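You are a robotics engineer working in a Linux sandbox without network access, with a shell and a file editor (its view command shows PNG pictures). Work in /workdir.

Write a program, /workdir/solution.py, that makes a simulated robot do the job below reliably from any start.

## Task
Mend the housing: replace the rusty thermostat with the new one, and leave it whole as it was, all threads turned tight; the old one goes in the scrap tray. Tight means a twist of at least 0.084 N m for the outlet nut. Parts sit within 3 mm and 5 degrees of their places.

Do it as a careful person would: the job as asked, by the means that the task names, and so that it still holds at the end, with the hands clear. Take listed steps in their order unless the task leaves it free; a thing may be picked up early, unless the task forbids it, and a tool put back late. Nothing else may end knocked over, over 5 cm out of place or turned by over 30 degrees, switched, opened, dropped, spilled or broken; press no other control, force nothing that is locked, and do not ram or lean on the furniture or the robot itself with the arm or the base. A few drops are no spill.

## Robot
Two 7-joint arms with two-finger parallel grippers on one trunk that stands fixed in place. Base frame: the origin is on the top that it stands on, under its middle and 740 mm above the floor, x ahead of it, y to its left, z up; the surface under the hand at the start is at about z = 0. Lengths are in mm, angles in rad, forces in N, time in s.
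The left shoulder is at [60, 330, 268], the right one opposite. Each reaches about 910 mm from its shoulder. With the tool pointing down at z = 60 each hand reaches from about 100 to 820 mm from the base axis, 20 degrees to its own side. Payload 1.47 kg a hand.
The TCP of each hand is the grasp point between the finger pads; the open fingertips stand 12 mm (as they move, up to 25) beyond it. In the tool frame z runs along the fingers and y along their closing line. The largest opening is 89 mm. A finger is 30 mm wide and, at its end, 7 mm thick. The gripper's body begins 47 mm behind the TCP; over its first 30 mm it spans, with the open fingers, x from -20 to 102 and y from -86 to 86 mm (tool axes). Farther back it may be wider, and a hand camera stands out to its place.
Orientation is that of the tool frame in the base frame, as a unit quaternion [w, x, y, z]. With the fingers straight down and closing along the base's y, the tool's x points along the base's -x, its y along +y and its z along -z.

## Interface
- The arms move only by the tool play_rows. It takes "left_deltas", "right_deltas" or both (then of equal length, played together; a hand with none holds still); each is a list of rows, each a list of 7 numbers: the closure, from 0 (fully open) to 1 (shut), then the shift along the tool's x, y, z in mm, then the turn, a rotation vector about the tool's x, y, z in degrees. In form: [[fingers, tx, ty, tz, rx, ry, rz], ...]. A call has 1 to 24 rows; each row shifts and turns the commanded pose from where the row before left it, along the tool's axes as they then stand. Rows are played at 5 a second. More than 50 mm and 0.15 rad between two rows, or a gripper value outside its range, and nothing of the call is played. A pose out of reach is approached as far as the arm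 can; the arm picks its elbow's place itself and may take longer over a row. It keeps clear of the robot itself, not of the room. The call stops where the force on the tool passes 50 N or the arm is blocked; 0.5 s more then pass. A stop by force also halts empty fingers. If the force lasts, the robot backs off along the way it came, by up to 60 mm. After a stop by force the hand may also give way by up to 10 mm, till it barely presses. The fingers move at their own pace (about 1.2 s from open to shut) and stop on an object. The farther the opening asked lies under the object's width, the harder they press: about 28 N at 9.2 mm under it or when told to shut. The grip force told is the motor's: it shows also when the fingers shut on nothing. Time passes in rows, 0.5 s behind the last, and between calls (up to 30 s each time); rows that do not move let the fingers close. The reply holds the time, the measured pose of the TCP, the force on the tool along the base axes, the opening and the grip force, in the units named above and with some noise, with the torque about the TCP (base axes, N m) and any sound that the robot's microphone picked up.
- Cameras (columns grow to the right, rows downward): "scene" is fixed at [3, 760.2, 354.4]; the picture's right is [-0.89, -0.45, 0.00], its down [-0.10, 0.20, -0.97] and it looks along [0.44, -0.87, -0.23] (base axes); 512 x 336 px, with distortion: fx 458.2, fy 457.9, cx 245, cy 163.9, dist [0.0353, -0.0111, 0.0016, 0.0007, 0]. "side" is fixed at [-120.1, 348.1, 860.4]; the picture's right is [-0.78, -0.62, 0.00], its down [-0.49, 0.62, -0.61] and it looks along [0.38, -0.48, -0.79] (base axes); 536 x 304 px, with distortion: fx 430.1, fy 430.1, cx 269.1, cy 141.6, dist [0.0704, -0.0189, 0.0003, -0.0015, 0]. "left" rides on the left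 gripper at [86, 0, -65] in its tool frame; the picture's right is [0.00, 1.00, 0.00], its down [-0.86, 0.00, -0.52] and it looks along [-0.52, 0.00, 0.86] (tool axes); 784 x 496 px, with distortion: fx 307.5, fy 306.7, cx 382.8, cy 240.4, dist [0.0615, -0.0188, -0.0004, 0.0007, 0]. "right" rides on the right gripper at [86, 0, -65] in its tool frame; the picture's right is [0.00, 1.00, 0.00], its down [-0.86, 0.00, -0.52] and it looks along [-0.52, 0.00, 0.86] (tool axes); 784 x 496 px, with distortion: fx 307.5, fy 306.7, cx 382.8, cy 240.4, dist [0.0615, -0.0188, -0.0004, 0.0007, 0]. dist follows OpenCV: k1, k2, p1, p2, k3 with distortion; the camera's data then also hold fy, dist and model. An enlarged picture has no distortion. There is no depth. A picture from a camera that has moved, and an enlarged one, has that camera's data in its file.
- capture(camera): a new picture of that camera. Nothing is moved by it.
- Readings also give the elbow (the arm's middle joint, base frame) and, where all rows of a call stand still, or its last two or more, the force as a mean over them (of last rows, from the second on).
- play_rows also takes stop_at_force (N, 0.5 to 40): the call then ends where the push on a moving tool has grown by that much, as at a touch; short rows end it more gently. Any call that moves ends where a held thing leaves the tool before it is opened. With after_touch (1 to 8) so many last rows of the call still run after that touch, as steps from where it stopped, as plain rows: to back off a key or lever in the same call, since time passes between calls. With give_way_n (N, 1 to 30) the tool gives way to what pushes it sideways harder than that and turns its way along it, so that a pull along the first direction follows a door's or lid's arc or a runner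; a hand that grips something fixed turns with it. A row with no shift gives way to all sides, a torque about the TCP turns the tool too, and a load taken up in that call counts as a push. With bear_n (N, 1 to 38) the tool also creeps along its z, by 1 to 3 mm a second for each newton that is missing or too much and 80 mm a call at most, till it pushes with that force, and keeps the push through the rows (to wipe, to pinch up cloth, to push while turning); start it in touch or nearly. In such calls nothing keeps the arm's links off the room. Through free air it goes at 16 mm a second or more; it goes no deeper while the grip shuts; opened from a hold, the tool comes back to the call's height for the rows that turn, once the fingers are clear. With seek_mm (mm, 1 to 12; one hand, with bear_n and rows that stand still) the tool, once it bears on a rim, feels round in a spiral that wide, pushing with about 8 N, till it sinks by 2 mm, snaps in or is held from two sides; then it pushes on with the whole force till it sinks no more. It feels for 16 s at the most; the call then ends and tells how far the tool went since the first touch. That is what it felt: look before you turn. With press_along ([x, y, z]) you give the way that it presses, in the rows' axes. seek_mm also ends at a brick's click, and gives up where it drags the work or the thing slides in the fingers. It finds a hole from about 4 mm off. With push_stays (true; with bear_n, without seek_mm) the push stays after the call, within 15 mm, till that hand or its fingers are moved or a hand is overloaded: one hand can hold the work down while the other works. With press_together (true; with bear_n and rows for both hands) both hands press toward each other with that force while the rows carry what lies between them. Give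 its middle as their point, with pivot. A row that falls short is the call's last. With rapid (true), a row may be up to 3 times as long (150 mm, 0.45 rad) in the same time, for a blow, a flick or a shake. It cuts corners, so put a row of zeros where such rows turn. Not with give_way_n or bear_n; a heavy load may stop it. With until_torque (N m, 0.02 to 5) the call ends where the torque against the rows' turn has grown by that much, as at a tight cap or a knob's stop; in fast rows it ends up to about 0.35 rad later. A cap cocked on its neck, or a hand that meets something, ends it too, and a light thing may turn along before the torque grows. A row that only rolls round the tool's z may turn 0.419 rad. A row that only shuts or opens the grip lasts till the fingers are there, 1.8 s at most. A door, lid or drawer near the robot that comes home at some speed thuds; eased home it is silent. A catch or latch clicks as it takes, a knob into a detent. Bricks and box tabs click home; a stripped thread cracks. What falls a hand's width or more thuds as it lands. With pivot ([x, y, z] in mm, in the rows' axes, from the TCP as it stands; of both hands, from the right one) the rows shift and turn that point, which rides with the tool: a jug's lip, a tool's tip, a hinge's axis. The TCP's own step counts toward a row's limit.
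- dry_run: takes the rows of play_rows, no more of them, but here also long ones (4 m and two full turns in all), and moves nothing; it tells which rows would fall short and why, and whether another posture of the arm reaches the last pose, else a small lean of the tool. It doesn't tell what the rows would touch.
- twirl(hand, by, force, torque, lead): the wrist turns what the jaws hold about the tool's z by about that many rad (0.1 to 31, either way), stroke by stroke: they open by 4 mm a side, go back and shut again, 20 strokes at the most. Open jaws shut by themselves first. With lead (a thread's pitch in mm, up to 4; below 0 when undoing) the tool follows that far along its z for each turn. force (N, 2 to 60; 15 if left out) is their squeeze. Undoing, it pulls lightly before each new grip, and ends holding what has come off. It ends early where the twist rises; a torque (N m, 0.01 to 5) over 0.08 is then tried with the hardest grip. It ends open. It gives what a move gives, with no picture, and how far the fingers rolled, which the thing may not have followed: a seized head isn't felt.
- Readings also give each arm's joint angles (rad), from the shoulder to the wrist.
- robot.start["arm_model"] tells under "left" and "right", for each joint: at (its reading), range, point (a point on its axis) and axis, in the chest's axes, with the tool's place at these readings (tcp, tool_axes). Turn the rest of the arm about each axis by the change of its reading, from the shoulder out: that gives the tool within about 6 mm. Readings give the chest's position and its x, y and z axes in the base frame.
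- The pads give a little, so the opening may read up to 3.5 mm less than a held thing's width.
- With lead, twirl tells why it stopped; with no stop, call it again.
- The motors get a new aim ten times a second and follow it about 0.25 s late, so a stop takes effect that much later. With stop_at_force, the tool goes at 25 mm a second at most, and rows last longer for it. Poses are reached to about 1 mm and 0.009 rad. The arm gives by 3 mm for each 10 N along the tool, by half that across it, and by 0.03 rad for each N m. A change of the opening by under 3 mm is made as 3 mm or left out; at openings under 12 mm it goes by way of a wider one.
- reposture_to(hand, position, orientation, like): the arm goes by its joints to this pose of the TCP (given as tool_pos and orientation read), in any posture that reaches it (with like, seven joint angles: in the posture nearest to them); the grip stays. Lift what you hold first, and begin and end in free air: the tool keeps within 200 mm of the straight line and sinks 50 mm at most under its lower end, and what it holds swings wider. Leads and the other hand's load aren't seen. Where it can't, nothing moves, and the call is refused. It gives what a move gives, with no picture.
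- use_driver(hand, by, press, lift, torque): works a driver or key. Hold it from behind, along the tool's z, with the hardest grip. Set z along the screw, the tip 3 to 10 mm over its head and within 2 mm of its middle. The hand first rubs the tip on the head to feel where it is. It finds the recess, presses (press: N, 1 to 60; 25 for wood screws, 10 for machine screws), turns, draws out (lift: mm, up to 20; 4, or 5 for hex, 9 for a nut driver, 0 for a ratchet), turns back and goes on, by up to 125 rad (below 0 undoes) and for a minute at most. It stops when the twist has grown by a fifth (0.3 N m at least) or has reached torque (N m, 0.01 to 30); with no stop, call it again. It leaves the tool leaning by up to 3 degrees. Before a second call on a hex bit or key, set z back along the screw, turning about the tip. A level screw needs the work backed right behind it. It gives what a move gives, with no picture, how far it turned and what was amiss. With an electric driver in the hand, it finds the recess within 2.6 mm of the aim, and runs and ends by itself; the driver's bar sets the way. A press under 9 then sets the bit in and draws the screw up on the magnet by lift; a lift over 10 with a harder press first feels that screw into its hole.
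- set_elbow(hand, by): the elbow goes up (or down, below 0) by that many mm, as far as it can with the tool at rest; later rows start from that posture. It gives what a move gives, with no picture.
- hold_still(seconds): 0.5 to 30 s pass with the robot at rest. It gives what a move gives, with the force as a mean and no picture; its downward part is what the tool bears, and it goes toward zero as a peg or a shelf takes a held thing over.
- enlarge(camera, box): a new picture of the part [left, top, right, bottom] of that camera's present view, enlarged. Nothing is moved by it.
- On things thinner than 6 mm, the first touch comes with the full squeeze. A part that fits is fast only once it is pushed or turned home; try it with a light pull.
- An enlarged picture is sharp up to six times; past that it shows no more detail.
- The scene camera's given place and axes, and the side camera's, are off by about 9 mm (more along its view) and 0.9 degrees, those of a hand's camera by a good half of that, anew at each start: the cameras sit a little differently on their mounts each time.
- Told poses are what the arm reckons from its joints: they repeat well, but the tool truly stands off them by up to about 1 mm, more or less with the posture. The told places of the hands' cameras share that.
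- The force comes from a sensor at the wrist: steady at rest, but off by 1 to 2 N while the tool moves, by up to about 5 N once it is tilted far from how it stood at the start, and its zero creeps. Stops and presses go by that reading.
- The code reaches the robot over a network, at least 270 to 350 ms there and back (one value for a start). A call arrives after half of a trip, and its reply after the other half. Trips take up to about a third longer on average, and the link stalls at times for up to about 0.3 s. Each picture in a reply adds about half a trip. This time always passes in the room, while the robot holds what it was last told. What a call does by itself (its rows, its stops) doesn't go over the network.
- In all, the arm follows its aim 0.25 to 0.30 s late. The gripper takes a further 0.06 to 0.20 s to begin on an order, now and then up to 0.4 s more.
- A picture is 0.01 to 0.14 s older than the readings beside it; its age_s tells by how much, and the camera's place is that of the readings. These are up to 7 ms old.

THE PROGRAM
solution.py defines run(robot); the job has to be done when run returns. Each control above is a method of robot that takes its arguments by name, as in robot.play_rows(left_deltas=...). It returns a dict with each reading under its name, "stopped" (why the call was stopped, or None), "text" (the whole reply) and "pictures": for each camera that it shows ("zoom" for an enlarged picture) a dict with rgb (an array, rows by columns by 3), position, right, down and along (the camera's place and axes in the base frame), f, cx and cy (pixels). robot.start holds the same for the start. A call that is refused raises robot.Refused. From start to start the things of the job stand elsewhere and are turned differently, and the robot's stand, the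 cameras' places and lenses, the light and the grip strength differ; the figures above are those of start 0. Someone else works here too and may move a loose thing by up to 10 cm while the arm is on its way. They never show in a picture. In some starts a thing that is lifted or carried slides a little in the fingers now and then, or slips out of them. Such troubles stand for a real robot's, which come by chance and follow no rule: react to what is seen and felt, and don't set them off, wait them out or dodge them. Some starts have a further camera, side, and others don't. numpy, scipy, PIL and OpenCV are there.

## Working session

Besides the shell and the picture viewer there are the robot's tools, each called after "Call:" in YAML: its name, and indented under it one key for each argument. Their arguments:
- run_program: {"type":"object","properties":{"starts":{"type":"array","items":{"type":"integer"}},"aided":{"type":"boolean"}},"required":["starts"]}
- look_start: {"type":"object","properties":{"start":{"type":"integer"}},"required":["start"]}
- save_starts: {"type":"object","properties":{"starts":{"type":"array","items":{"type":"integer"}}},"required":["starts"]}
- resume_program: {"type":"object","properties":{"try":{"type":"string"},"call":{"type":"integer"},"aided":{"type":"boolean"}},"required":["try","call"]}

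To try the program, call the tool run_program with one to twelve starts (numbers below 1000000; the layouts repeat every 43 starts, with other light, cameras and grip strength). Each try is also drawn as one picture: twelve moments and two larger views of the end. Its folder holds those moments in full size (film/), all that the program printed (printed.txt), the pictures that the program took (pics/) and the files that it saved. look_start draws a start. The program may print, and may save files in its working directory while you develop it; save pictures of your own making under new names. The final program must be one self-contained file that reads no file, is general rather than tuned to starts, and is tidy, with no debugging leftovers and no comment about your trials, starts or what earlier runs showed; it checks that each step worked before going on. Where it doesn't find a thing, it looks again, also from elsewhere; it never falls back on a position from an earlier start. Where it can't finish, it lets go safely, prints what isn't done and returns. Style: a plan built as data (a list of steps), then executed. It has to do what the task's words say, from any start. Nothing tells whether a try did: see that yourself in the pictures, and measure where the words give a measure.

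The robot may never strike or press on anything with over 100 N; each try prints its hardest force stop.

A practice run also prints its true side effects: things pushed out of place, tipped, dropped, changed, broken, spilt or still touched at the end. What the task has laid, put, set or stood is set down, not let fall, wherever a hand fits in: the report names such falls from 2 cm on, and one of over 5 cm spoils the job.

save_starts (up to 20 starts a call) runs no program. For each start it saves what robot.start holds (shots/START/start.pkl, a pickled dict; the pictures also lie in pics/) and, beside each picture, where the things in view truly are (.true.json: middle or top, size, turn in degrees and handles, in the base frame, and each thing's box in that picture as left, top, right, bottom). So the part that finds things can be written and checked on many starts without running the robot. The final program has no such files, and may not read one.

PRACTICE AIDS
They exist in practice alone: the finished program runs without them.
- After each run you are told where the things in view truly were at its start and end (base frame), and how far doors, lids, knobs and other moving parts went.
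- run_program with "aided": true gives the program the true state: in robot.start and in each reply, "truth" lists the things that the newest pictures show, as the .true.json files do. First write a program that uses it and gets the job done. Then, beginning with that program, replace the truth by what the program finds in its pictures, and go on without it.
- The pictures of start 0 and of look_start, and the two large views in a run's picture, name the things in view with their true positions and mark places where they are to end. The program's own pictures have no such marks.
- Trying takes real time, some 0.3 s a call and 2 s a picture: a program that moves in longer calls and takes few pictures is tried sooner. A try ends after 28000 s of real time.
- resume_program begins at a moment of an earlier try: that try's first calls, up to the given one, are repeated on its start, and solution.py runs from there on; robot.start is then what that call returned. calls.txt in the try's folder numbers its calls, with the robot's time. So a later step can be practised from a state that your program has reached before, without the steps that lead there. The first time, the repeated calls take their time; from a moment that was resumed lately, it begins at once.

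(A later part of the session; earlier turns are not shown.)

```bash
cd /workdir && sed -n 1,420p solution_045.py
```

```text
"""Replace the rusty thermostat of the housing with the new one.

One arm does the job with its hand camera. Parts are found by their colours and
then measured by fitting the edges of simple solid models to the pictures.
Lengths are in mm, angles in degrees, and a pose is a 4 x 4 matrix.
"""
import contextlib
import dataclasses
import functools
import itertools
import math

import cv2
import numpy as np
from numpy.lib.stride_tricks import sliding_window_view
from scipy.optimize import least_squares
from scipy.spatial.transform import Rotation


# ---------------------------------------------------------------- poses

DOWN = np.array([0.0, 0.0, -1.0])


def pose_of(position=(0, 0, 0), turn=(0, 0, 0)):
    """The pose with this position and rotation vector."""
    pose = np.eye(4)
    pose[:3, :3] = Rotation.from_rotvec(turn, degrees=True).as_matrix()
    pose[:3, 3] = position
    return pose


def upright(x, y, z, yaw=0.0):
    return pose_of((x, y, z), (0, 0, yaw))


def pointing_down(position, yaw, pitch=0.0):
    """A tool pose; at yaw 0 the camera is on the -x side, and pitch leans the fingers to it."""
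    return upright(*position, yaw) @ pose_of(turn=(0, 180 + pitch, 0))


def shifted(pose, dx=0.0, dy=0.0, dz=0.0):
    return pose_of((dx, dy, dz)) @ pose


def nudged(pose, step):
    """The pose shifted by step[:3] and turned about its own origin by step[3:], in base axes."""
    moved = pose_of(turn=step[3:6]) @ pose
    moved[:3, 3] = pose[:3, 3] + step[:3]
    return moved


def inverse(pose):
    return np.linalg.inv(pose)


def apply(pose, points):
    return np.asarray(points, float) @ pose[:3, :3].T + pose[:3, 3]


def turn_of(pose):
    return Rotation.from_matrix(pose[:3, :3]).as_rotvec(degrees=True)


def yaw_of(pose):
    return math.degrees(math.atan2(-pose[0, 1], pose[1, 1]))


def tilt_of(pose):
    return math.degrees(math.acos(np.clip(pose[2, 2], -1, 1)))


def lean_of(tool):
    """How far a tool points away from straight down."""
    return 180 - tilt_of(tool)


def swing(start, end):
    """The rotation vector of the shortest turn from one direction to another."""
    axis = np.cross(start, end)
    angle = math.degrees(math.atan2(length(axis), np.dot(start, end)))
    return angle * (unit(axis) if length(axis) > 1e-9 else unit(np.cross(start, (0, 1, 0.01))))


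def wrap(angle, period=360.0):
    return (angle + period / 2) % period - period / 2


def length(vector):
    return float(np.linalg.norm(vector))


def unit(vectors):
    return vectors / (np.linalg.norm(vectors, axis=-1, keepdims=True) + 1e-12)


def apart(a, b):
    """The level distance between two poses."""
    return length(a[:2, 3] - b[:2, 3])


# ---------------------------------------------------------------- models of the parts

FULL_OPENING = 88.8
STUD = 49.0
STUD_TOP = 98.5


def ring(z, *circles, sides=40):
    """The outline at height z that is drawn tight round circles (x, y, radius)."""
    angles = (np.arange(sides) + 0.5) * 2 * math.pi / sides
    ways = np.c_[np.cos(angles), np.sin(angles)]
    circles = np.array(circles, float)
    outer = circles[np.argmax(ways @ circles[:, :2].T + circles[:, 2], axis=1)]
    radii = outer[:, 2:] / math.cos(math.pi / sides)
    return np.c_[outer[:, :2] + radii * ways, np.full(sides, float(z))]


def oblong(z, x0, x1, y0, y1, radius=0.0):
    corners = [(x, y, radius) for x in (x0 + radius, x1 - radius) for y in (y0 + radius, y1 - radius)]
    if radius:
        return ring(z, *corners, sides=24)
    return np.array([(x1, y1, z), (x0, y1, z), (x0, y0, z), (x1, y0, z)], float)


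def edge_points(starts, ends, faces_a, faces_b, sharp):
    """Rows of point, direction, the two faces' normals and sharpness, about 2 mm apart."""
    counts = np.maximum(1, np.round(np.linalg.norm(ends - starts, axis=1) / 2.03)).astype(int)
    index = np.repeat(np.arange(len(starts)), counts)
    share = np.concatenate([(np.arange(n) + 0.5) / n for n in counts])[:, None]
    way = (ends - starts)[index]
    sharp = np.broadcast_to(sharp, len(starts))
    return np.c_[starts[index] + share * way, unit(way), faces_a[index], faces_b[index], sharp[index]]


class Model:
    """Convex solids that hide one another, their edges, and patches of colour."""

    def __init__(self, solids=(), edges=None, patches=()):
        self.solids = list(solids)
        self.edges = np.zeros((0, 13)) if edges is None else edges
        self.patches = list(patches)

    def __add__(self, other):
        return Model(self.solids + other.solids, np.r_[self.edges, other.edges], self.patches + other.patches)

    def at(self, pose):
        turn, edges = pose[:3, :3], self.edges.copy()
        edges[:, :12] = (edges[:, :12].reshape(-1, 3) @ turn.T).reshape(-1, 12)
        edges[:, :3] += pose[:3, 3]
        back = inverse(pose)
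        return Model([planes @ back for planes in self.solids], edges,
                     [(colour, apply(pose, points)) for colour, points in self.patches])

    @property
    def middle(self):
        return (self.edges[:, :3].min(axis=0) + self.edges[:, :3].max(axis=0)) / 2

    def blind(self):
        """The same solids as a mere screen."""
        return Model(self.solids)

    def hides(self, points, eye):
        hidden = np.zeros(len(points), bool)
        for planes in self.solids:
            height = points @ planes[:, :3].T + planes[:, 3] + 0.1
            rate = (eye - points) @ planes[:, :3].T + 1e-9
            crossing = -height / rate
            enters = np.where(rate < 0, crossing, 0).max(axis=1)
            leaves = np.where(rate > 0, crossing, 1).min(axis=1)
            hidden |= np.maximum(enters, 0) < np.minimum(leaves, 1)
        return hidden

    def bottom(self, pose):
        """The height of its lowest point at a pose."""
        return (self.edges[:, :3] @ pose[2, :3]).min() + pose[2, 3]

    def gap(self, points):
        """About how far the nearest of the points is from the solids; below 0 inside."""
        return min((points @ planes[:, :3].T + planes[:, 3]).max(axis=1).min() for planes in self.solids)

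    def outline(self, eye):
        """The edge rows that are seen from a place."""
        sight = unit(eye - self.edges[:, :3])
        a = (self.edges[:, 6:9] * sight).sum(axis=1) > 0
        b = (self.edges[:, 9:12] * sight).sum(axis=1) > 0
        sharp = self.edges[:, 12]
        edges = self.edges[((a != b) & (sharp >= 0)) | (a & b & (sharp > 0))]
        return edges[~self.hides(edges[:, :3], eye)]


def solid(low, high, rims=(0, 1)):
    """The body between two rings; a rim shows always (1), as an outline only (0) or never (-1)."""
    after = lambda rows: np.roll(rows, -1, axis=0)
    sides = unit(np.cross(after(high) - low, high - after(low)))
    caps = [sign * unit(np.cross(r - r.mean(axis=0), after(r) - r).sum(axis=0))
            for sign, r in ((-1, low), (1, high))]
    normals = np.r_[sides, caps]
    planes = np.c_[normals, -(normals @ np.r_[low, high].T).max(axis=1)]
    edges = [edge_points(r, after(r), sides, np.tile(cap, (len(r), 1)), rim)
             for r, cap, rim in zip((low, high), caps, rims)]
    corner = (sides * after(sides)).sum(axis=1) < 0.7
    edges.append(edge_points(after(low), after(high), sides, after(sides), corner))
    return Model([planes], np.concatenate(edges))


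def prism(outline, top, rims=(0, 1)):
    return solid(outline, np.c_[outline[:, :2], np.full(len(outline), float(top))], rims)


def hole(outline, facing=-DOWN):
    """A line on a level face."""
    normals = np.tile(facing, (len(outline), 1))
    return Model(edges=edge_points(outline, np.roll(outline, -1, axis=0), normals, normals, 1))


def patch(colour, *points):
    return Model(patches=[(colour, np.concatenate([np.atleast_2d(p) for p in points]).astype(float))])


def total(models):
    return sum(models, Model())


def dots(z, radius, x=0.0, y=0.0, count=8):
    return ring(z, (x, y, radius), sides=count)


def flange(z):
    return ring(z, (0, 0, 35.9), (-STUD, 0, 11.9), (STUD, 0, 11.9), sides=64)


def stud_model():
    shank = prism(dots(62, 3.8, count=16), 97, (0, 0))
    return shank + solid(dots(97, 3.8, count=16), dots(STUD_TOP, 3, count=16), (-1, 1))


def housing_model():
    """Origin on the table between the studs, x along them, y away from the blue sensor."""
    corners = [(x, y) for x in (-1, 1) for y in (-1, 1)]
    return (prism(oblong(0, -70, 70, -50, 50, 14.5), 11, (-1, 1))
            + total(hole(dots(11, 4.25, 56 * x, 36 * y, 16)) for x, y in corners)
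            + prism(dots(11, 32.8, count=40), 50, (-1, -1))
            + prism(flange(50), 62) + hole(dots(62, 27.5, count=40))
            + total(stud_model().at(upright(x, 0, 0)) for x in (-STUD, STUD))
            + prism(dots(30, 7.2, count=20), 57.3).at(pose_of((0, 0, 28), (90, 0, 0)))
            + patch("metal", [(a * x, b * y, 11) for x, y in corners for a, b in ((64, 22), (42, 44))])
            + patch("table", [(a * x, b * y, 0) for x, y in corners for a, b in ((88, 30), (82, 60), (45, 68))]))


def gasket_model():
    return (prism(flange(0), 3) + hole(dots(3, 22.5, count=32))
            + prism(oblong(0, -12, 12, -60, -20, 5.4), 3, (-1, 1))
            + patch("green", oblong(3, -7, 7, -55, -43)))


def gasket_alone():
    return (patch("green", dots(3, 29)) + total(patch("green", [(x * 38, 0, 3), (x * 56, 0, 3)]) for x in (-1, 1))
            + patch("table", dots(0, 14, count=4))
            + patch("table", [(0, 44, 0), (0, 54, 0), (-23, -48, 0), (23, -48, 0)]))


def outlet_model():
    section = lambda radius: dots(0, radius, count=32)
    bend = [pose_of((0, 15, 34), (-angle, 0, 0)) @ pose_of((0, -15, 0)) for angle in np.linspace(0, 81.8, 6)]
    path = [pose_of((0, 0, 30.5))] + bend + [bend[-1] @ pose_of((0, 0, 47.7))]
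    boss = prism(dots(8, 10.4, count=28), 19.3) + hole(dots(19.3, 4.6, count=20)) + hole(dots(0, 4.6, count=20), DOWN)
    return (prism(flange(0), 8) + hole(dots(0, 23.5, count=32), DOWN)
            + total(boss.at(upright(x, 0, 0)) for x in (-STUD, STUD))
            + prism(dots(8, 28.2, count=40), 18.3, (0, 0))
            + solid(dots(18.3, 28.2, count=40), dots(30.5, 15.8, count=40), (-1, -1))
            + total(solid(apply(a, section(15.8)), apply(b, section(15.8)), (-1, -1))
                    for a, b in zip(path, path[1:]))
            + prism(section(16.9), 5, (0, 0)).at(path[-1])
            + patch("metal", [(x, y, 50 + y / 7) for x in (-8, 8) for y in (10, 25, 40, 55)])
            + patch("metal", [(x * a, y, z) for x in (-1, 1)
                              for a, y, z in ((55, 0, 15), (34, 8, 8), (34, -8, 8), (20, -15, 15))]))


def outlet_alone():
    return patch("table", [(x * a, y, 8) for x in (-1, 1) for a, y in ((72, 0), (48, -38), (18, -52), (48, 40))])


def nut_model():
    return (prism(dots(0, 8.3, count=24), 0.8, (-1, 1)) + prism(dots(0.8, 6.5, count=6), 10.3)
            + hole(dots(10.3, 4.1, count=16)) + hole(dots(0, 4.1, count=16), DOWN)
            + hole(dots(0, 8.3, count=24), DOWN))


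def thermostat_model():
    return (prism(dots(24.3, 27, count=60), 26.5)
            + prism(dots(0, 14.3, count=32), 2, (0, 0)) + prism(dots(2, 14, count=16), 24.3).blind()
            + solid(dots(26.5, 18.6, count=40), dots(30.5, 16, count=40), (1, 1))
            + solid(oblong(26.5, -19, 19, -6, 6), oblong(42.2, -13, 13, -6, 6), (-1, 1)))


def tray_model():
    return (solid(oblong(0, -73, 73, -73, 73, 11), oblong(27, -75, 75, -75, 75, 11))
            + patch("brass", oblong(15, -60, 60, -60, 60), dots(15, 55))
            + patch("table", oblong(15, -92, 92, -50, 50), oblong(15, -50, 50, -92, 92)))


def blob(colour, z, inner, outer):
    """Patches for a lump of one colour that stands alone on the table."""
    return patch(colour, dots(z, inner), dots(z, inner / 2, count=4)) + patch("table", dots(z, outer, count=12))


# ---------------------------------------------------------------- pictures

def colour_classes(rgb):
    """For each kind of surface, which pixels have its colour; the table's blue sets the balance."""
    red, green, blue = np.log(cv2.GaussianBlur(rgb, (0, 0), 0.8) + 6).transpose(2, 0, 1)
    warm, leafy, light = red - blue, green - (red + blue) / 2, (red + green + blue) / 3
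    lit = light[::4, ::4] > np.percentile(light[::4, ::4], 45)
    bluest = lit & (warm[::4, ::4] <= np.percentile(warm[::4, ::4][lit], 35))
    warm, leafy, light = (a - np.median(a[::4, ::4][bluest]) for a in (warm, leafy, light))
    brass = ((warm > 0.8) & (leafy > 0.1)) | ((warm > 0.5) & (leafy > 0.06) & (light > 0.55))
    glare = rgb.max(axis=2) > 238
    rust = (warm > 0.65) & (leafy < 0.08) & ~brass
    return {"table": (warm < 0.31) & (np.abs(leafy) < 0.12) & (light > -1.4) & (light < 0.55),
            "metal": ((warm > 0.3) & (warm < 0.65) & (np.abs(leafy) < 0.1)) | glare,
            "green": (warm < 0.6) & (leafy > 0.15),
            "brass": brass | glare,
            "rust": rust,
            "low": brass | rust}


class View:
    """A picture with its camera's pose and the things that stand in its way."""

    def __init__(self, picture, pose, screen, tool=None):
        self.pose, self.screen, self.tool = pose, screen, tool
        self.focal = np.array([picture["f"], picture.get("fy", picture["f"])])
        self.centre = np.array([picture["cx"], picture["cy"]])
        self.dist = np.array(picture.get("dist", np.zeros(5)), float)
        self.rgb = np.asarray(picture["rgb"])
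        self.size = np.array(self.rgb.shape[1::-1])
        self.tone = cv2.GaussianBlur(self.rgb.astype(np.float32), (0, 0), 0.6)
        self.brightness = cv2.GaussianBlur(self.tone, (0, 0), 4) + 25
        self.colours = colour_classes(self.tone)

    @property
    def eye(self):
        return self.pose[:3, 3]

    def project(self, points, pose=None):
        """Pixel places; points outside the field of view go far off the picture."""
        pose = self.pose if pose is None else pose
        local = (points - pose[:3, 3]) @ pose[:3, :3]
        depth = np.maximum(local[:, 2], 1e-3)
        x, y = local[:, 0] / depth, local[:, 1] / depth
        k1, k2, p1, p2, _ = self.dist
        r = np.minimum(x * x + y * y, 3.0)
        gain = 1 + k1 * r + k2 * r * r
        x, y = np.clip(x, -9, 9), np.clip(y, -9, 9)
        bent = np.c_[x * gain + 2 * p1 * x * y + p2 * (r + 2 * x * x),
                     y * gain + 2 * p2 * x * y + p1 * (r + 2 * y * y)]
        return bent * self.focal + self.centre

    def inside(self, pixels, margin=2):
        return ((pixels > margin) & (pixels < self.size - 1 - margin)).all(axis=1)

    def sample(self, image, points, unseen=0.0):
        """What a map of the picture holds at the pixels of points."""
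        pixels = self.project(points)
        shown = self.inside(pixels)
        columns, rows = np.round(pixels[shown]).astype(int).T
        found = np.full(len(points), unseen, np.float32)
        found[shown] = np.where(self.covered[rows, columns], unseen, image[rows, columns])
        return found

    def has(self, colour, points, unseen=0.0):
        """1 where a point's pixel has the colour and 0 where not."""
        return self.sample(self.colours[colour], points, unseen)

    def shade(self, model, grain=4):
        """The pixels that a model takes up."""
        columns, rows = np.meshgrid(*(np.arange(grain // 2, n, grain) for n in self.size))
        pixels = np.c_[columns.ravel(), rows.ravel()].astype(float)
        flat = cv2.undistortPoints(((pixels - self.centre) / self.focal)[:, None], np.eye(3), self.dist)[:, 0]
        far = apply(self.pose, np.c_[flat, np.ones(len(flat))] * 1000)
        mask = model.hides(far, self.eye).reshape(rows.shape).astype(np.uint8)
        return cv2.resize(mask, tuple(self.size), interpolation=cv2.INTER_NEAREST)

    def covered(self):
        return self.shade(self.screen, 8) > 0

    def contrast(self, pixels, normals, reach):
        """How strongly the colour changes across each line, every half pixel within reach."""
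        offsets = np.arange(-reach - 0.5, reach + 0.6, 0.5)
        across = pixels[:, None] + offsets[:, None] * normals[:, None]
        along = (normals[:, ::-1] * (1, -1))[:, None]
        read = functools.partial(cv2.remap, map2=None, interpolation=cv2.INTER_LINEAR, borderMode=cv2.BORDER_REPLICATE)
        tone = sum(read(self.tone, np.float32(across + k * along)) for k in (-1, 0, 1)) / 3
        change = (tone[:, 2:] - tone[:, :-2]) / read(self.brightness, np.float32(across[:, 1:-1]))
        grey = change.mean(axis=2)
        return np.sqrt(grey ** 2 + 3 * ((change - grey[..., None]) ** 2).sum(axis=2))


class Lines:
    """The edges of a model that a view should show, and the contrast found across them."""

    def __init__(self, view, model, pose, reach, screen):
        edges = model.outline(apply(inverse(pose), view.eye))
        points, ways = apply(pose, edges[:, :3]), edges[:, 3:6] @ pose[:3, :3].T
        pixels = view.project(points)
        along = view.project(points + 0.1 * ways) - pixels
        shown = view.inside(pixels, 4) & (np.linalg.norm(along, axis=1) > 0.02)
        shown[shown] = ~(view.screen + screen).hides(points[shown], view.eye)
        self.view, self.reach, self.origin = view, reach, pose[:3, 3]
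        self.points, self.pixels = points[shown], pixels[shown]
        self.normals = unit(along[shown])[:, ::-1] * (1, -1)
        self.contrast = (view.contrast(self.pixels, self.normals, reach) if shown.any()
                         else np.zeros((0, int(4 * reach + 1))))

    def slopes(self):
        """Pixels across each line for a shift by 1 mm and a turn by 1 degree about each axis."""
        moves = [*np.eye(3), *(np.cross(axis, self.points - self.origin) * math.pi / 180 for axis in np.eye(3))]
        return np.stack([((self.view.project(self.points + 0.1 * move) - self.pixels) * self.normals).sum(axis=1)
```

```bash
cd /workdir && sed -n 420,940p solution.py
```

```text
        return np.stack([((self.view.project(self.points + 0.1 * move) - self.pixels) * self.normals).sum(axis=1)
                         for move in moves], axis=1) * 10

    def matches(self):
        """For each line, the offset of the likeliest edge in the picture and how clear it is."""
        c = self.contrast
        offsets = np.arange(1, c.shape[1] - 1) * 0.5 - self.reach
        before, middle, after = c[:, :-2], c[:, 1:-1], c[:, 2:]
        peaks = np.where((middle >= before) & (middle > after), middle, 0)
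        best = np.argmax(np.sqrt(peaks) * np.exp(-(offsets / self.reach) ** 2), axis=1)
        pick = lambda table: table[np.arange(len(best)), best]
        bend = np.minimum(pick(before) - 2 * pick(middle) + pick(after), -1e-6)
        fine = np.clip(0.25 * (pick(before) - pick(after)) / bend, -0.25, 0.25)
        return offsets[best] + fine, np.clip((pick(peaks) - 0.02) / 0.06, 0, 1)


def robust_step(slopes, offsets, clarity, spread, drift):
    """The least-squares step that brings lines onto their edges, held by a prior."""
    step = np.zeros(slopes.shape[1])
    for scale in (2.0, 1.2, 0.8, 0.6):
        weights = clarity / (1 + ((offsets - slopes @ step) / scale) ** 2) ** 2
        prior = 1 / np.maximum(spread, 1e-4) ** 2
        step = np.linalg.solve(slopes.T @ (slopes * weights[:, None]) + np.diag(prior),
                               slopes.T @ (weights * offsets) - prior * drift)
    return step


def best_step(lines, spread):
    """The step within the spread that lays the lines on the most contrast."""
    slopes = np.concatenate([l.slopes() for l in lines])
    contrast = np.minimum(np.concatenate([l.contrast for l in lines]), 0.12).astype(np.float32)
    reach, rows = lines[0].reach, np.arange(len(slopes))[:, None]
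    random, step = np.random.default_rng(0), np.zeros(6)
    for share in (1.0, 0.5, 0.25, 0.12):
        blur = cv2.GaussianBlur(contrast, (31, 1), 0.5 + 0.5 * share * reach)
        blur[:, [0, -1]] = contrast.mean()
        trials = np.r_[[step], step + share * spread * random.normal(size=(500, 6))]
        columns = np.clip(np.round(2 * (slopes @ trials.T + reach)), 0, 4 * reach).astype(int)
        step = trials[np.argmax(blur[rows, columns].sum(axis=0))]
    return step


def fit(model, pose, views, spread, screen=Model(), reaches=(14, 6, 3, 2, 2)):
    """Refine a pose on the model's edges. Returns it and the share of the edges that were found.

    spread tells how far off the pose may be: mm along and degrees about the base axes."""
    spread, drift, support = np.array(spread, float), np.zeros(6), 0.0
    for reach in reaches:
        lines = [Lines(view, model, pose, reach, screen) for view in views]
        if sum(len(l.points) for l in lines) < 15:
            return pose, 0.0
        if reach > 4:
            step = best_step(lines, spread * reach / reaches[0])
        else:
            slopes = np.concatenate([l.slopes() for l in lines])
            offsets, clarity = np.concatenate([l.matches() for l in lines], axis=1)
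            step = robust_step(slopes, offsets, clarity, spread, drift)
            support = float(np.mean(clarity * np.clip(1.6 - np.abs(offsets - slopes @ step), 0, 1)))
        pose, drift = nudged(pose, step), drift + step
    return pose, support


def likely_places(view, model, around, radius, yaws, cell, count=3):
    """The upright poses near a place at which a picture best shows the model's colours."""
    margin = int(max(np.abs(points[:, :2]).max() for _, points in model.patches) * 1.5 / cell) + 1
    side = 2 * int(radius / cell) + 1
    steps = (np.arange(side + 2 * margin) - side // 2 - margin) * cell
    xs, ys = np.meshgrid(around[0] + steps, around[1] + steps, indexing="ij")

    @functools.cache
    def layer(colour, z):
        found = view.has(colour, np.c_[xs.ravel(), ys.ravel(), np.full(xs.size, z)], unseen=0.3)
        return cv2.GaussianBlur(found.reshape(xs.shape), (0, 0), 0.6)

    def agreement(colour, points):
        cells = np.round(points[:, :2] / cell).astype(int) + margin
        return sum(layer(colour, 6.0 * round(z / 6))[i:i + side, j:j + side]
                   for (i, j), z in zip(cells, points[:, 2])) / len(points)

    scores = np.array([math.prod(0.1 + agreement(colour, apply(upright(0, 0, 0, yaw), points))
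                                 for colour, points in model.patches) for yaw in yaws])
    best, places = scores.max(axis=0), []
    for _ in range(count):
        i, j = np.unravel_index(np.argmax(best), best.shape)
        if best[i, j] < 0.55 ** len(model.patches):
            break
        places.append(upright(xs[i + margin, 0], ys[0, j + margin], 0, yaws[np.argmax(scores[:, i, j])]))
        best[max(0, i - 5):i + 6, max(0, j - 5):j + 6] = 0
    return places


class Traces:
    """Where a picture shows a colour, apart from the known things that have it too."""

    def __init__(self, view, colour, twins):
        shown = cv2.morphologyEx(view.colours[colour].astype(np.uint8), cv2.MORPH_OPEN, np.ones((3, 3), np.uint8))
        self.view = view
        self.own = shown > cv2.dilate(view.shade(view.screen + twins), np.ones((9, 9), np.uint8))
        self.near = cv2.dilate(shown, np.ones((7, 7), np.uint8))

    def edge_volume(self, grid, slack):
        """For eight directions, how near each point of a grid shows to an edge of the colour that runs that way."""
        view, points = self.view, grid.reshape(-1, 3)
        slopes = np.array([cv2.Sobel(view.tone, cv2.CV_32F, dx, 1 - dx) for dx in (1, 0)]) / view.brightness
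        slopes = 2 * slopes - slopes.mean(axis=3, keepdims=True)
        x, y = np.take_along_axis(slopes, np.argmax((slopes ** 2).sum(axis=0), axis=2)[None, ..., None], 3)[..., 0]
        edges = self.near * cv2.Canny(np.int16(1000 * x), np.int16(1000 * y), 150, 350, L2gradient=True)
        ways = np.degrees(np.arctan2(x, -y))
        scale = view.focal[0] / ((points.mean(axis=0) - view.eye) @ view.pose[:3, 2])
        gaps = [cv2.distanceTransform(np.uint8((edges == 0) | (abs(wrap(ways - way, 180)) > 20)), cv2.DIST_L2, 3)
                for way in np.arange(8) * 22.5]
        nearness = [view.sample(np.clip(1.3 - gap / (slack * scale), 0, 1), points, 0.3) for gap in gaps]
        return (100 * np.array(nearness)).astype(np.uint8).reshape(8, *grid.shape[:3])


def lumps(traces, size, around, radius, allowed):
    """Places where one picture shows, or two agree on, a lump of about this radius; the likeliest first."""
    cell, scores, found = max(2.0, size / 10), [], []
    steps = np.arange(-radius - 2 * size, radius + 2 * size, cell)
    grid = np.stack(np.meshgrid(around[0] + steps, around[1] + steps, indexing="ij"), axis=-1)
    away, inside = np.linalg.norm(grid - around[:2], axis=2), allowed(grid)
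    heights = np.arange(size / 2, 105, 2 * cell) if len(traces) > 1 else [size / 2]
    for z in heights:
        points = np.c_[grid.reshape(-1, 2), np.full(away.size, z)]
        layers = inside * [trace.view.sample(trace.own, points).reshape(away.shape) for trace in traces]
        middle, wide = (cv2.GaussianBlur(layer, (0, 0), share * size / cell)
                        for layer, share in ((layers.min(axis=0), 0.55), (layers.max(axis=0), 1.3)))
        scores.append((middle - 1.1 * wide) * (1 - z / 250))
    best, levels = np.max(scores, axis=0), np.argmax(scores, axis=0)
    peaks = (best == cv2.dilate(best, np.ones((9, 9)))) & (best > 0.015) & (away < radius) & inside
    order = np.argsort(-(best * np.exp(-away / 400))[peaks])
    return list(np.c_[grid[peaks], np.take(heights, levels[peaks])][order])


def tumbled(model, traces, place, size):
    """Poses round a place, turned any way; first those in which a model's edges run along the pictures'."""
    cell, reach, radius = max(size / 20, 0.8), 9, 21
    steps = np.arange(-reach - radius, reach + radius + 1) * cell
    grid = place + np.stack(np.meshgrid(steps, steps, steps, indexing="ij"), axis=-1)
    volumes = [sliding_window_view(trace.edge_volume(grid, 2.2 * cell), [2 * reach + 1] * 3, axis=(1, 2, 3))
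               for trace in traces]
    middle, sight = model.middle, np.mean([trace.view.eye for trace in traces], axis=0) - place
    heights, found = grid[0, 0, radius:-radius, 2], []
    for k, z in enumerate(np.linspace(-0.995, 0.995, 170)):
        side = np.append(math.sqrt(1 - z * z) * np.array([math.cos(2.4 * k), math.sin(2.4 * k)]), z)
        for spin in range(0, 360, 12):
            pose = pose_of(place, spin * unit(sight)) @ pose_of(turn=swing(side, sight)) @ pose_of(-middle)
            if spin == 0:
                edges = model.outline(middle + length(sight) * side)
                edges, weight = edges[np.linspace(0, len(edges) - 1, 70).astype(int)], len(edges) ** 0.25
            points, scores = apply(pose, edges[:, :3]), 0
            cells = np.clip(np.round((points - place) / cell).astype(int) + radius, 0, 2 * radius).T
            for trace, volume in zip(traces, volumes):
                x, y = (trace.view.project(points + edges[:, 3:6] @ pose[:3, :3].T) - trace.view.project(points)).T
                ways = np.round(np.arctan2(y, x) * 8 / math.pi).astype(int) % 8
                scores = scores + volume[(ways, *cells)].sum(axis=0, dtype=np.uint16)
            scores[..., heights - place[2] + model.bottom(pose) < -0.2 * size] = 0
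            best = np.unravel_index(np.argmax(scores), scores.shape)
            found.append((weight * scores[best], shifted(pose, *(np.array(best) - reach) * cell)))
    return [pose for _, pose in sorted(found, key=lambda entry: -entry[0])]


def fingertip(opening):
    """How far the fingers reach beyond the TCP."""
    return 25 - max(0.0, opening - 30) ** 2 / 300


@functools.lru_cache
def fingers(opening):
    """The room that the fingers take up, in tool axes."""
    tip, inner = fingertip(opening) + 1, opening / 2 - 0.5
    finger = (solid(oblong(-12, -17, 18, inner, inner + 19), oblong(tip, -16, 16, inner, inner + 9))
              + solid(oblong(-47, -20, 22, inner, inner + 52), oblong(-12, -17, 20, inner, inner + 21)))
    return (finger + finger.at(upright(0, 0, 0, 180))).blind()


@functools.lru_cache
def gripper(opening):
    """The fingers and the body behind them."""
    return fingers(opening) + prism(oblong(-80, -22, 104, -45, 45), -44).blind()


# ---------------------------------------------------------------- the parts

@dataclasses.dataclass(frozen=True, eq=False)
class Grasp:
    tool: np.ndarray                # the tool's pose in the part's axes
    width: float                    # between the shut jaws
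    opening: float                  # of the jaws on the way there
    hover: float = 45.0             # how far before it the fingers are still clear of the part


@dataclasses.dataclass(frozen=True, eq=False)
class Part:
    """A thing of the job. Its seat is a pose in the housing's axes."""
    name: str
    model: Model
    alone: Model = Model()          # colours that show only where it stands alone on the table
    period: float = 360.0           # it looks the same when turned by this much
    round: bool = False             # its colours don't tell how it is turned
    radius: float = 70.0            # the room it takes on the table
    seat: np.ndarray = None
    entry: float = 0.0              # the height over its seat at which it first meets the housing
    grasp: Grasp = None
    # for a part that has fallen:
    downs: tuple = ()               # which of its directions may point down when it has come to rest
    pinches: tuple = ()             # where it can be had: middle, closing direction, width, depths on the pads
    sway: float = 0.0               # the tilt from which it rocks back upright when let go
    sides: tuple = (np.eye(4),)     # it is the same when laid on any of these

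    @property
    def colour(self):
        return (self.model + self.alone).patches[0][0]

    @property
    def size(self):
        """How far it reaches from its middle."""
        return float(np.linalg.norm(self.model.edges[:, :3] - self.model.middle, axis=1).max())

    def shows(self, view, pose):
        """The share of it that has its colour in a picture, if it is at a pose."""
        points = [points for colour, points in (self.model + self.alone).patches if colour == self.colour]
        return view.has(self.colour, apply(pose, np.concatenate(points))).mean()


def level_ways(count):
    return [(math.cos(angle), math.sin(angle), 0) for angle in np.arange(count) * math.pi / count]


def nut(name, x):
    return Part(name, nut_model(), blob("brass", 5, 5, 16), period=60, round=True, radius=25,
                seat=upright(x, 0, 85), entry=13.5, grasp=Grasp(pointing_down((0, 0, 26.5), 90), 13, 24, 25),
                downs=((1, 0, 0), (0, 0, 1)), sway=30,
                pinches=(*(((0, 0, 5.3), way, 14, (4.5,)) for way in level_ways(6)),
                         ((0, 0, 5.2), (0, 0, 1), 10.3, (4,))))


def thermostat(name, colour):
    return Part(name, thermostat_model(), blob(colour, 24, 17, 40), period=180, round=True, radius=45,
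                seat=upright(0, 0, 35), entry=3, grasp=Grasp(pointing_down((0, 0, 56.3), 0), 12, 30),
                downs=(*((x, y, -0.49) for x, y, _ in level_ways(4)), (0, 0.6, 0.8), (0, 0, 1)), sway=6,
                pinches=(((0, 0, 37), (0, 1, 0), 12, (5.5,)),
                         *(((0, 0, 25.4), way, 54, (7, 12)) for way in level_ways(8))))


HOUSING = Part("housing", housing_model())
SENSOR = prism(dots(26, 14, count=12), 48).blind().at(pose_of((0, 0, 28), (90, 0, 0)))
TRAY = Part("scrap tray", tray_model(), period=90)
NUTS = (nut("first nut", -STUD), nut("second nut", STUD))
RUSTY = thermostat("rusty thermostat", "rust")
NEW = thermostat("new thermostat", "brass")
OUTLET = Part("outlet", outlet_model(), outlet_alone(), seat=upright(0, 0, 65), entry=33.5,
              grasp=Grasp(pointing_down((0, 8, 61), 90), 32, 52), sway=30,
              downs=((0, 0.78, -0.62), *((x * side, y, z) for side in (-1, 1)
                                         for x, y, z in ((0.33, -0.8, 0.5), (0.61, -0.15, 0.78)))),
              pinches=(*(((0, y, 47 + y / 7), (x, -z / 7, z), 32, (9, 18)) for y in (20, 40)
                         for x, z, _ in level_ways(8)),
                       ((0, 0, 4), (0, 1, 0), 72, (8,)),
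                       *(((side * STUD, 0, 9.6), (0, 0, 1), 19.3, (9,)) for side in (-1, 1))))
GASKET = Part("gasket", gasket_model(), gasket_alone(), radius=65, seat=upright(0, 0, 62), entry=36.5,
              grasp=Grasp(pointing_down((0, -51, 22), -90), 24, 33),
              sides=(np.eye(4), pose_of((0, 0, 3), (0, 180, 0))), sway=40,
              pinches=(((0, -51, 1.5), (1, 0, 0), 24, (2.8,)),
                       *((apply(turned, (0, 26, 1.5)), turned[:3, 1], 19, (2.8,))
                         for turned in (upright(0, 0, 0, turn) for turn in (0, -29, 29, -151, 151))),
                       *(((x, y, 1.5), (0, 0, 1), 3, (6,)) for x, y in ((0, -51), (0, 29), (-42, 0), (42, 0)))))


def grounded(part, pose):
    """The pose raised or lowered until the part touches the table."""
    return shifted(pose, dz=-part.model.bottom(pose))


@functools.cache
def rests(part):
    """The poses in which a part can lie on the table, the upright one first."""
    tipped = [pose_of(turn=swing(down, DOWN)) @ upright(0, 0, 0, turn) @ pose_of(-part.model.middle)
              for down in part.downs for turn in np.arange(0, 360, part.period if any(down[:2]) else 360)]
    return [np.eye(4)] + [grounded(part, pose) for pose in tipped]


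def resting(part, pose):
    """The pose tipped about the part's middle onto the nearest side that it can lie on."""
    up = max((rest[2, :3] for rest in rests(part)), key=lambda up: up @ pose[2, :3])
    middle = apply(pose, part.model.middle)
    return pose_of(middle, swing(pose[:3, :3] @ up, -DOWN)) @ pose_of(-middle) @ pose


@functools.cache
def grasps(part):
    """All the ways to pinch a part, from all round, with how firm each is.

    One with a corner of the pads is less firm, and so is one where a pad rides on a ridge."""
    found = []
    for middle, closing, width, depths in part.pinches:
        for sign, turn, x, depth in itertools.product((-1, 1), range(0, 360, 12), (-11, 0, 11), depths):
            pinch = pose_of(middle, swing((0, sign, 0), closing)) @ pose_of(turn=(0, turn, 0))
            tool = pinch @ pose_of((x, 0, depth - fingertip(width)))
            gap = gripper(width + 5).gap(apply(inverse(tool), part.model.edges[::2, :3]))
            if gap > 0:
                firmness = depth - abs(x) / 2 - 20 * (gap < 1.3)
                found.append((Grasp(tool, width, min(width + 14, FULL_OPENING)), firmness))
    return found


def colour_share(view, model, pose):
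    """How well the least fitting patch of a model shows its colour."""
    if not view.inside(view.project(pose[None, :3, 3]), 15)[0]:
        return 0.0
    return min(float(view.has(colour, apply(pose, points)).mean()) for colour, points in model.patches)


def recognise(view, part, model, around, radius, screen=Model(), slack=1.0, taken=()):
    """The upright pose near a place where a part shows best, and how well (0 if nowhere).

    taken lists poses of things that look alike, each with the distance to keep from it."""
    yaws = [0] if part.round else np.arange(0, part.period, 7.5)
    best = None, 0.0
    for place in likely_places(view, model, around, radius, yaws, 2.5 if part.radius < 30 else 4):
        if any(apart(place, other) < near for other, near in taken):
            continue
        turns = np.arange(0, part.period, 20) if part.round else [0]
        spread = (3 + 2 * slack, 3 + 2 * slack, 2 * slack, 0.2, 0.2, 6)
        rough = [fit(model, place @ upright(0, 0, 0, turn), [view], spread, screen, (14, 6, 3)) for turn in turns]
        pose, _ = max(rough, key=lambda result: result[1])
        pose, support = fit(model, pose, [view], (1, 1, slack, 0.1, 0.1, 3), screen, (5, 3, 2, 2))
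        score = support * min(1.0, colour_share(view, model, pose) / 0.45)
        if score > best[1]:
            best = pose, score
    return best


def varied(part, poses, count=24):
    """The first few of some poses that are not turned like one before them."""
    turns = np.array([upright(0, 0, 0, turn)[:3, :3] for turn in np.arange(0, 360, 10 if part.round else 360)])
    chosen, taken = [], np.zeros((1, 3, 3))
    for pose in poses:
        if len(chosen) < count and (len(chosen) < count / 2 or (taken * pose[:3, :3]).sum(axis=(1, 2)).max() < 2.85):
            chosen.append(pose)
            taken = np.r_[taken, pose[:3, :3] @ turns]
    return chosen


def edges_shown(part, views, pose, screen=Model()):
    """How many of a part's edge points the views should show."""
    outlines = [apply(pose, part.model.outline(apply(inverse(pose), view.eye))[:, :3]) for view in views]
    return sum(np.count_nonzero(~screen.hides(points, view.eye)) for points, view in zip(outlines, views))


def settle(part, views, guesses, screen):
    """The best of several rough poses of a part after a fit of its edges, and how well it shows."""
    def score(pose, support):
        colour = max(part.shows(view, pose) for view in views)
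        in_sight = edges_shown(part, views, pose, screen) / edges_shown(part, views, pose)
        return support * min(1, colour / 0.3) * min(1, in_sight / 0.5)

    shift, turn = part.size / 25, 5 + 30 / part.size
    spread = np.array([shift] * 3 + [turn] * 3)
    rough = [fit(part.model, guess, views, spread, screen, (10, 5, 3)) for guess in varied(part, guesses)]
    rough.sort(key=lambda result: -result[1])
    fine = [fit(part.model, pose, views, spread / 1.5, screen, (8, 5, 3, 2, 2)) for pose, _ in rough[:5]]
    pose, best = max(((pose, score(pose, support)) for pose, support in fine), key=lambda result: result[1])
    if part in NUTS:
        pose = nut_side(part, views, pose, best, screen)
    return min((pose @ side for side in part.sides), key=tilt_of), best


def end_for_end(part, pose):
    return pose @ pose_of(2 * part.model.middle, (180, 0, 0))


def same_way(part, pose, before):
    """A nut that was laid on its side and is still there points as it did, whatever it looks like."""
    stayed = length(apply(pose, part.model.middle) - apply(before, part.model.middle)) < 20
    opposed = pose[:2, 2] @ before[:2, 2] < -0.7
    return end_for_end(part, pose) if stayed and opposed else pose


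def nut_side(part, views, pose, score, screen):
    """A nut looks much the same from either end and a little tilted: the pose that explains the most edges."""
    ends = [resting(part, pose), end_for_end(part, resting(part, pose))]
    ends += [grounded(part, end) for end in ends if part.model.bottom(end) > 2]
    found = [fit(part.model, end @ upright(0, 0, 0, turn), views, (1, 1, 1, 0.1, 0.1, 8), screen, (5, 3, 2, 2))
             for end in ends for turn in (-20, 0, 20)]
    return max(found + [(pose, score - 0.15)],
               key=lambda result: edges_shown(part, views, result[0]) * (result[1] - 0.5))[0]


class TableMap:
    """Where pictures have shown the bare table, and where at most something low stands on it."""
    CELL, CORNER, SHAPE = 5.0, np.array([-100.0, -600.0]), (220, 240)

    def __init__(self):
        self.cells = self.CORNER + self.CELL * np.moveaxis(np.indices(self.SHAPE), 0, -1)
        self.bare, self.low = np.zeros(self.SHAPE, bool), np.zeros(self.SHAPE, bool)

    def add(self, view):
        points = np.c_[self.cells.reshape(-1, 2), np.zeros(self.bare.size)]
        near = np.linalg.norm(points - view.eye, axis=1) < 2 * view.eye[2]
        self.bare |= (near & (view.has("table", points) > 0)).reshape(self.SHAPE)
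        self.low |= (near & (view.has("low", points) > 0)).reshape(self.SHAPE)

    def distance(self, place):
        return np.linalg.norm(self.cells - place[:2], axis=2)

    def room(self, free):
        """For each cell, the distance to the nearest one that isn't free; specks don't count."""
        free = cv2.morphologyEx(np.pad(free, 3).astype(np.uint8), cv2.MORPH_CLOSE, np.ones((3, 3), np.uint8))
        return self.CELL * cv2.distanceTransform(free, cv2.DIST_L2, 5)[3:-3, 3:-3]

    def at(self, table, places):
        index = np.clip(np.round((places - self.CORNER) / self.CELL).astype(int), 0, np.array(self.SHAPE) - 1)
        return table[index[..., 0], index[..., 1]]


# ---------------------------------------------------------------- the arm

CAMERA = pose_of((86.2, 0, -64.0), (0, -31.13, 0)) @ upright(0, 0, 0, 90)
TRAVEL_HEIGHT = 205.0
FELT_HEIGHT = 160.0
EASY_ROLL = 135.0
UPPER_ARM, FOREARM = 298.0, 351.0


def hand(opening):
    """Balls (x, y, z, radius) in tool axes that fill the camera, the fingers' links and the wrist."""
    link = 35 + opening / 2
    return np.array([(88, 0, -68, 25), (0, -link, -40, 20), (0, link, -40, 20), (0, 0, -100, 42), (0, 0, -190, 60)])


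def lowest(tool, opening):
    """The height of the hand's lowest point."""
    tips = [(x, y * (opening / 2 + 7), fingertip(opening), 0) for x in (-15, 15) for y in (-1, 1)]
    balls = np.r_[tips, hand(opening)]
    return (apply(tool, balls[:, :3])[:, 2] - balls[:, 3]).min()


def backed(tool, distance):
    """The tool drawn back from a grasp, as nearly upward as the jaws allow."""
    closing = tool[:3, 1]
    return shifted(tool, *distance * unit(closing * (closing @ DOWN) - DOWN))


class Setback(Exception):
    """Something went otherwise than planned; the step may be tried again."""


class Balk(Setback):
    """The hand could not get to a pose."""

    def __init__(self, tool, message):
        super().__init__(message)
        self.tool = tool


class Touch(Balk):
    """The hand, or what it holds, met something on its way down."""


class Arm:
    """One arm: it keeps the commanded pose, and how far the tool truly stands off it."""

    def __init__(self, robot, side):
        self.robot, self.side = robot, side
        self.sign = 1 if side == "left" else -1
        self.readings = dict(robot.start)
        joint = robot.start["arm_model"][side]["point"][1]
        self.shoulder = np.add(robot.start["chest position"], np.array(joint) @ robot.start["chest axes"])
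        self.command = self.told()
        self.error = np.zeros(6)
        self.opening = self.width
        self.mount = np.eye(4)

    def call(self, control, **arguments):
        try:
            reply = getattr(self.robot, control)(**arguments)
        except self.robot.Refused as refusal:
            raise Setback(f"{control} was refused: {refusal}") from refusal
        self.readings.update(reply)
        return reply

    def reading(self, name):
        return self.readings[f"{self.side}_{name}"]

    def told(self):
        w, x, y, z = self.reading("orientation")
        return pose_of(self.reading("tool_pos"), Rotation.from_quat([x, y, z, w]).as_rotvec(degrees=True))

    @property
    def width(self):
        return float(self.reading("gripper_width"))

    @property
    def pose(self):
        return nudged(self.command, self.error)

    def easy_yaw(self, position):
        """The tool's yaw at a place with the last joint in the middle of its range."""
        x, y = np.subtract(position[:2], self.shoulder[:2])
        return math.degrees(math.atan2(y, x)) + 180

    def wrist(self, pose):
        """With the elbow up: where the wrist bends as seen from the shoulder, the forearm's
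        direction, and the direction from the bend across to the tool's axis."""
        axis, top = pose[:3, 2], apply(pose, (0, 0, -247)) - self.shoulder
        forearm = unit(top * (1, 1, 0))
        for _ in range(3):
            across = unit(forearm - (forearm @ axis) * axis)
            bend = top - 76 * across
            span = length(bend)
            fold = math.acos(min(1, (span ** 2 + FOREARM ** 2 - UPPER_ARM ** 2) / (2 * FOREARM * span)))
            slope = math.asin(bend[2] / span) - fold - 0.22
            forearm = np.append(unit(bend[:2]) * math.cos(slope), math.sin(slope))
        return bend, forearm, across

    def roll(self, pose):
        """About how far the last joint is turned from its middle at a tool pose."""
        x, y, _ = self.wrist(pose)[2] @ pose[:3, :3]
        return math.degrees(math.atan2(y, x))

    def reaches(self, pose):
```

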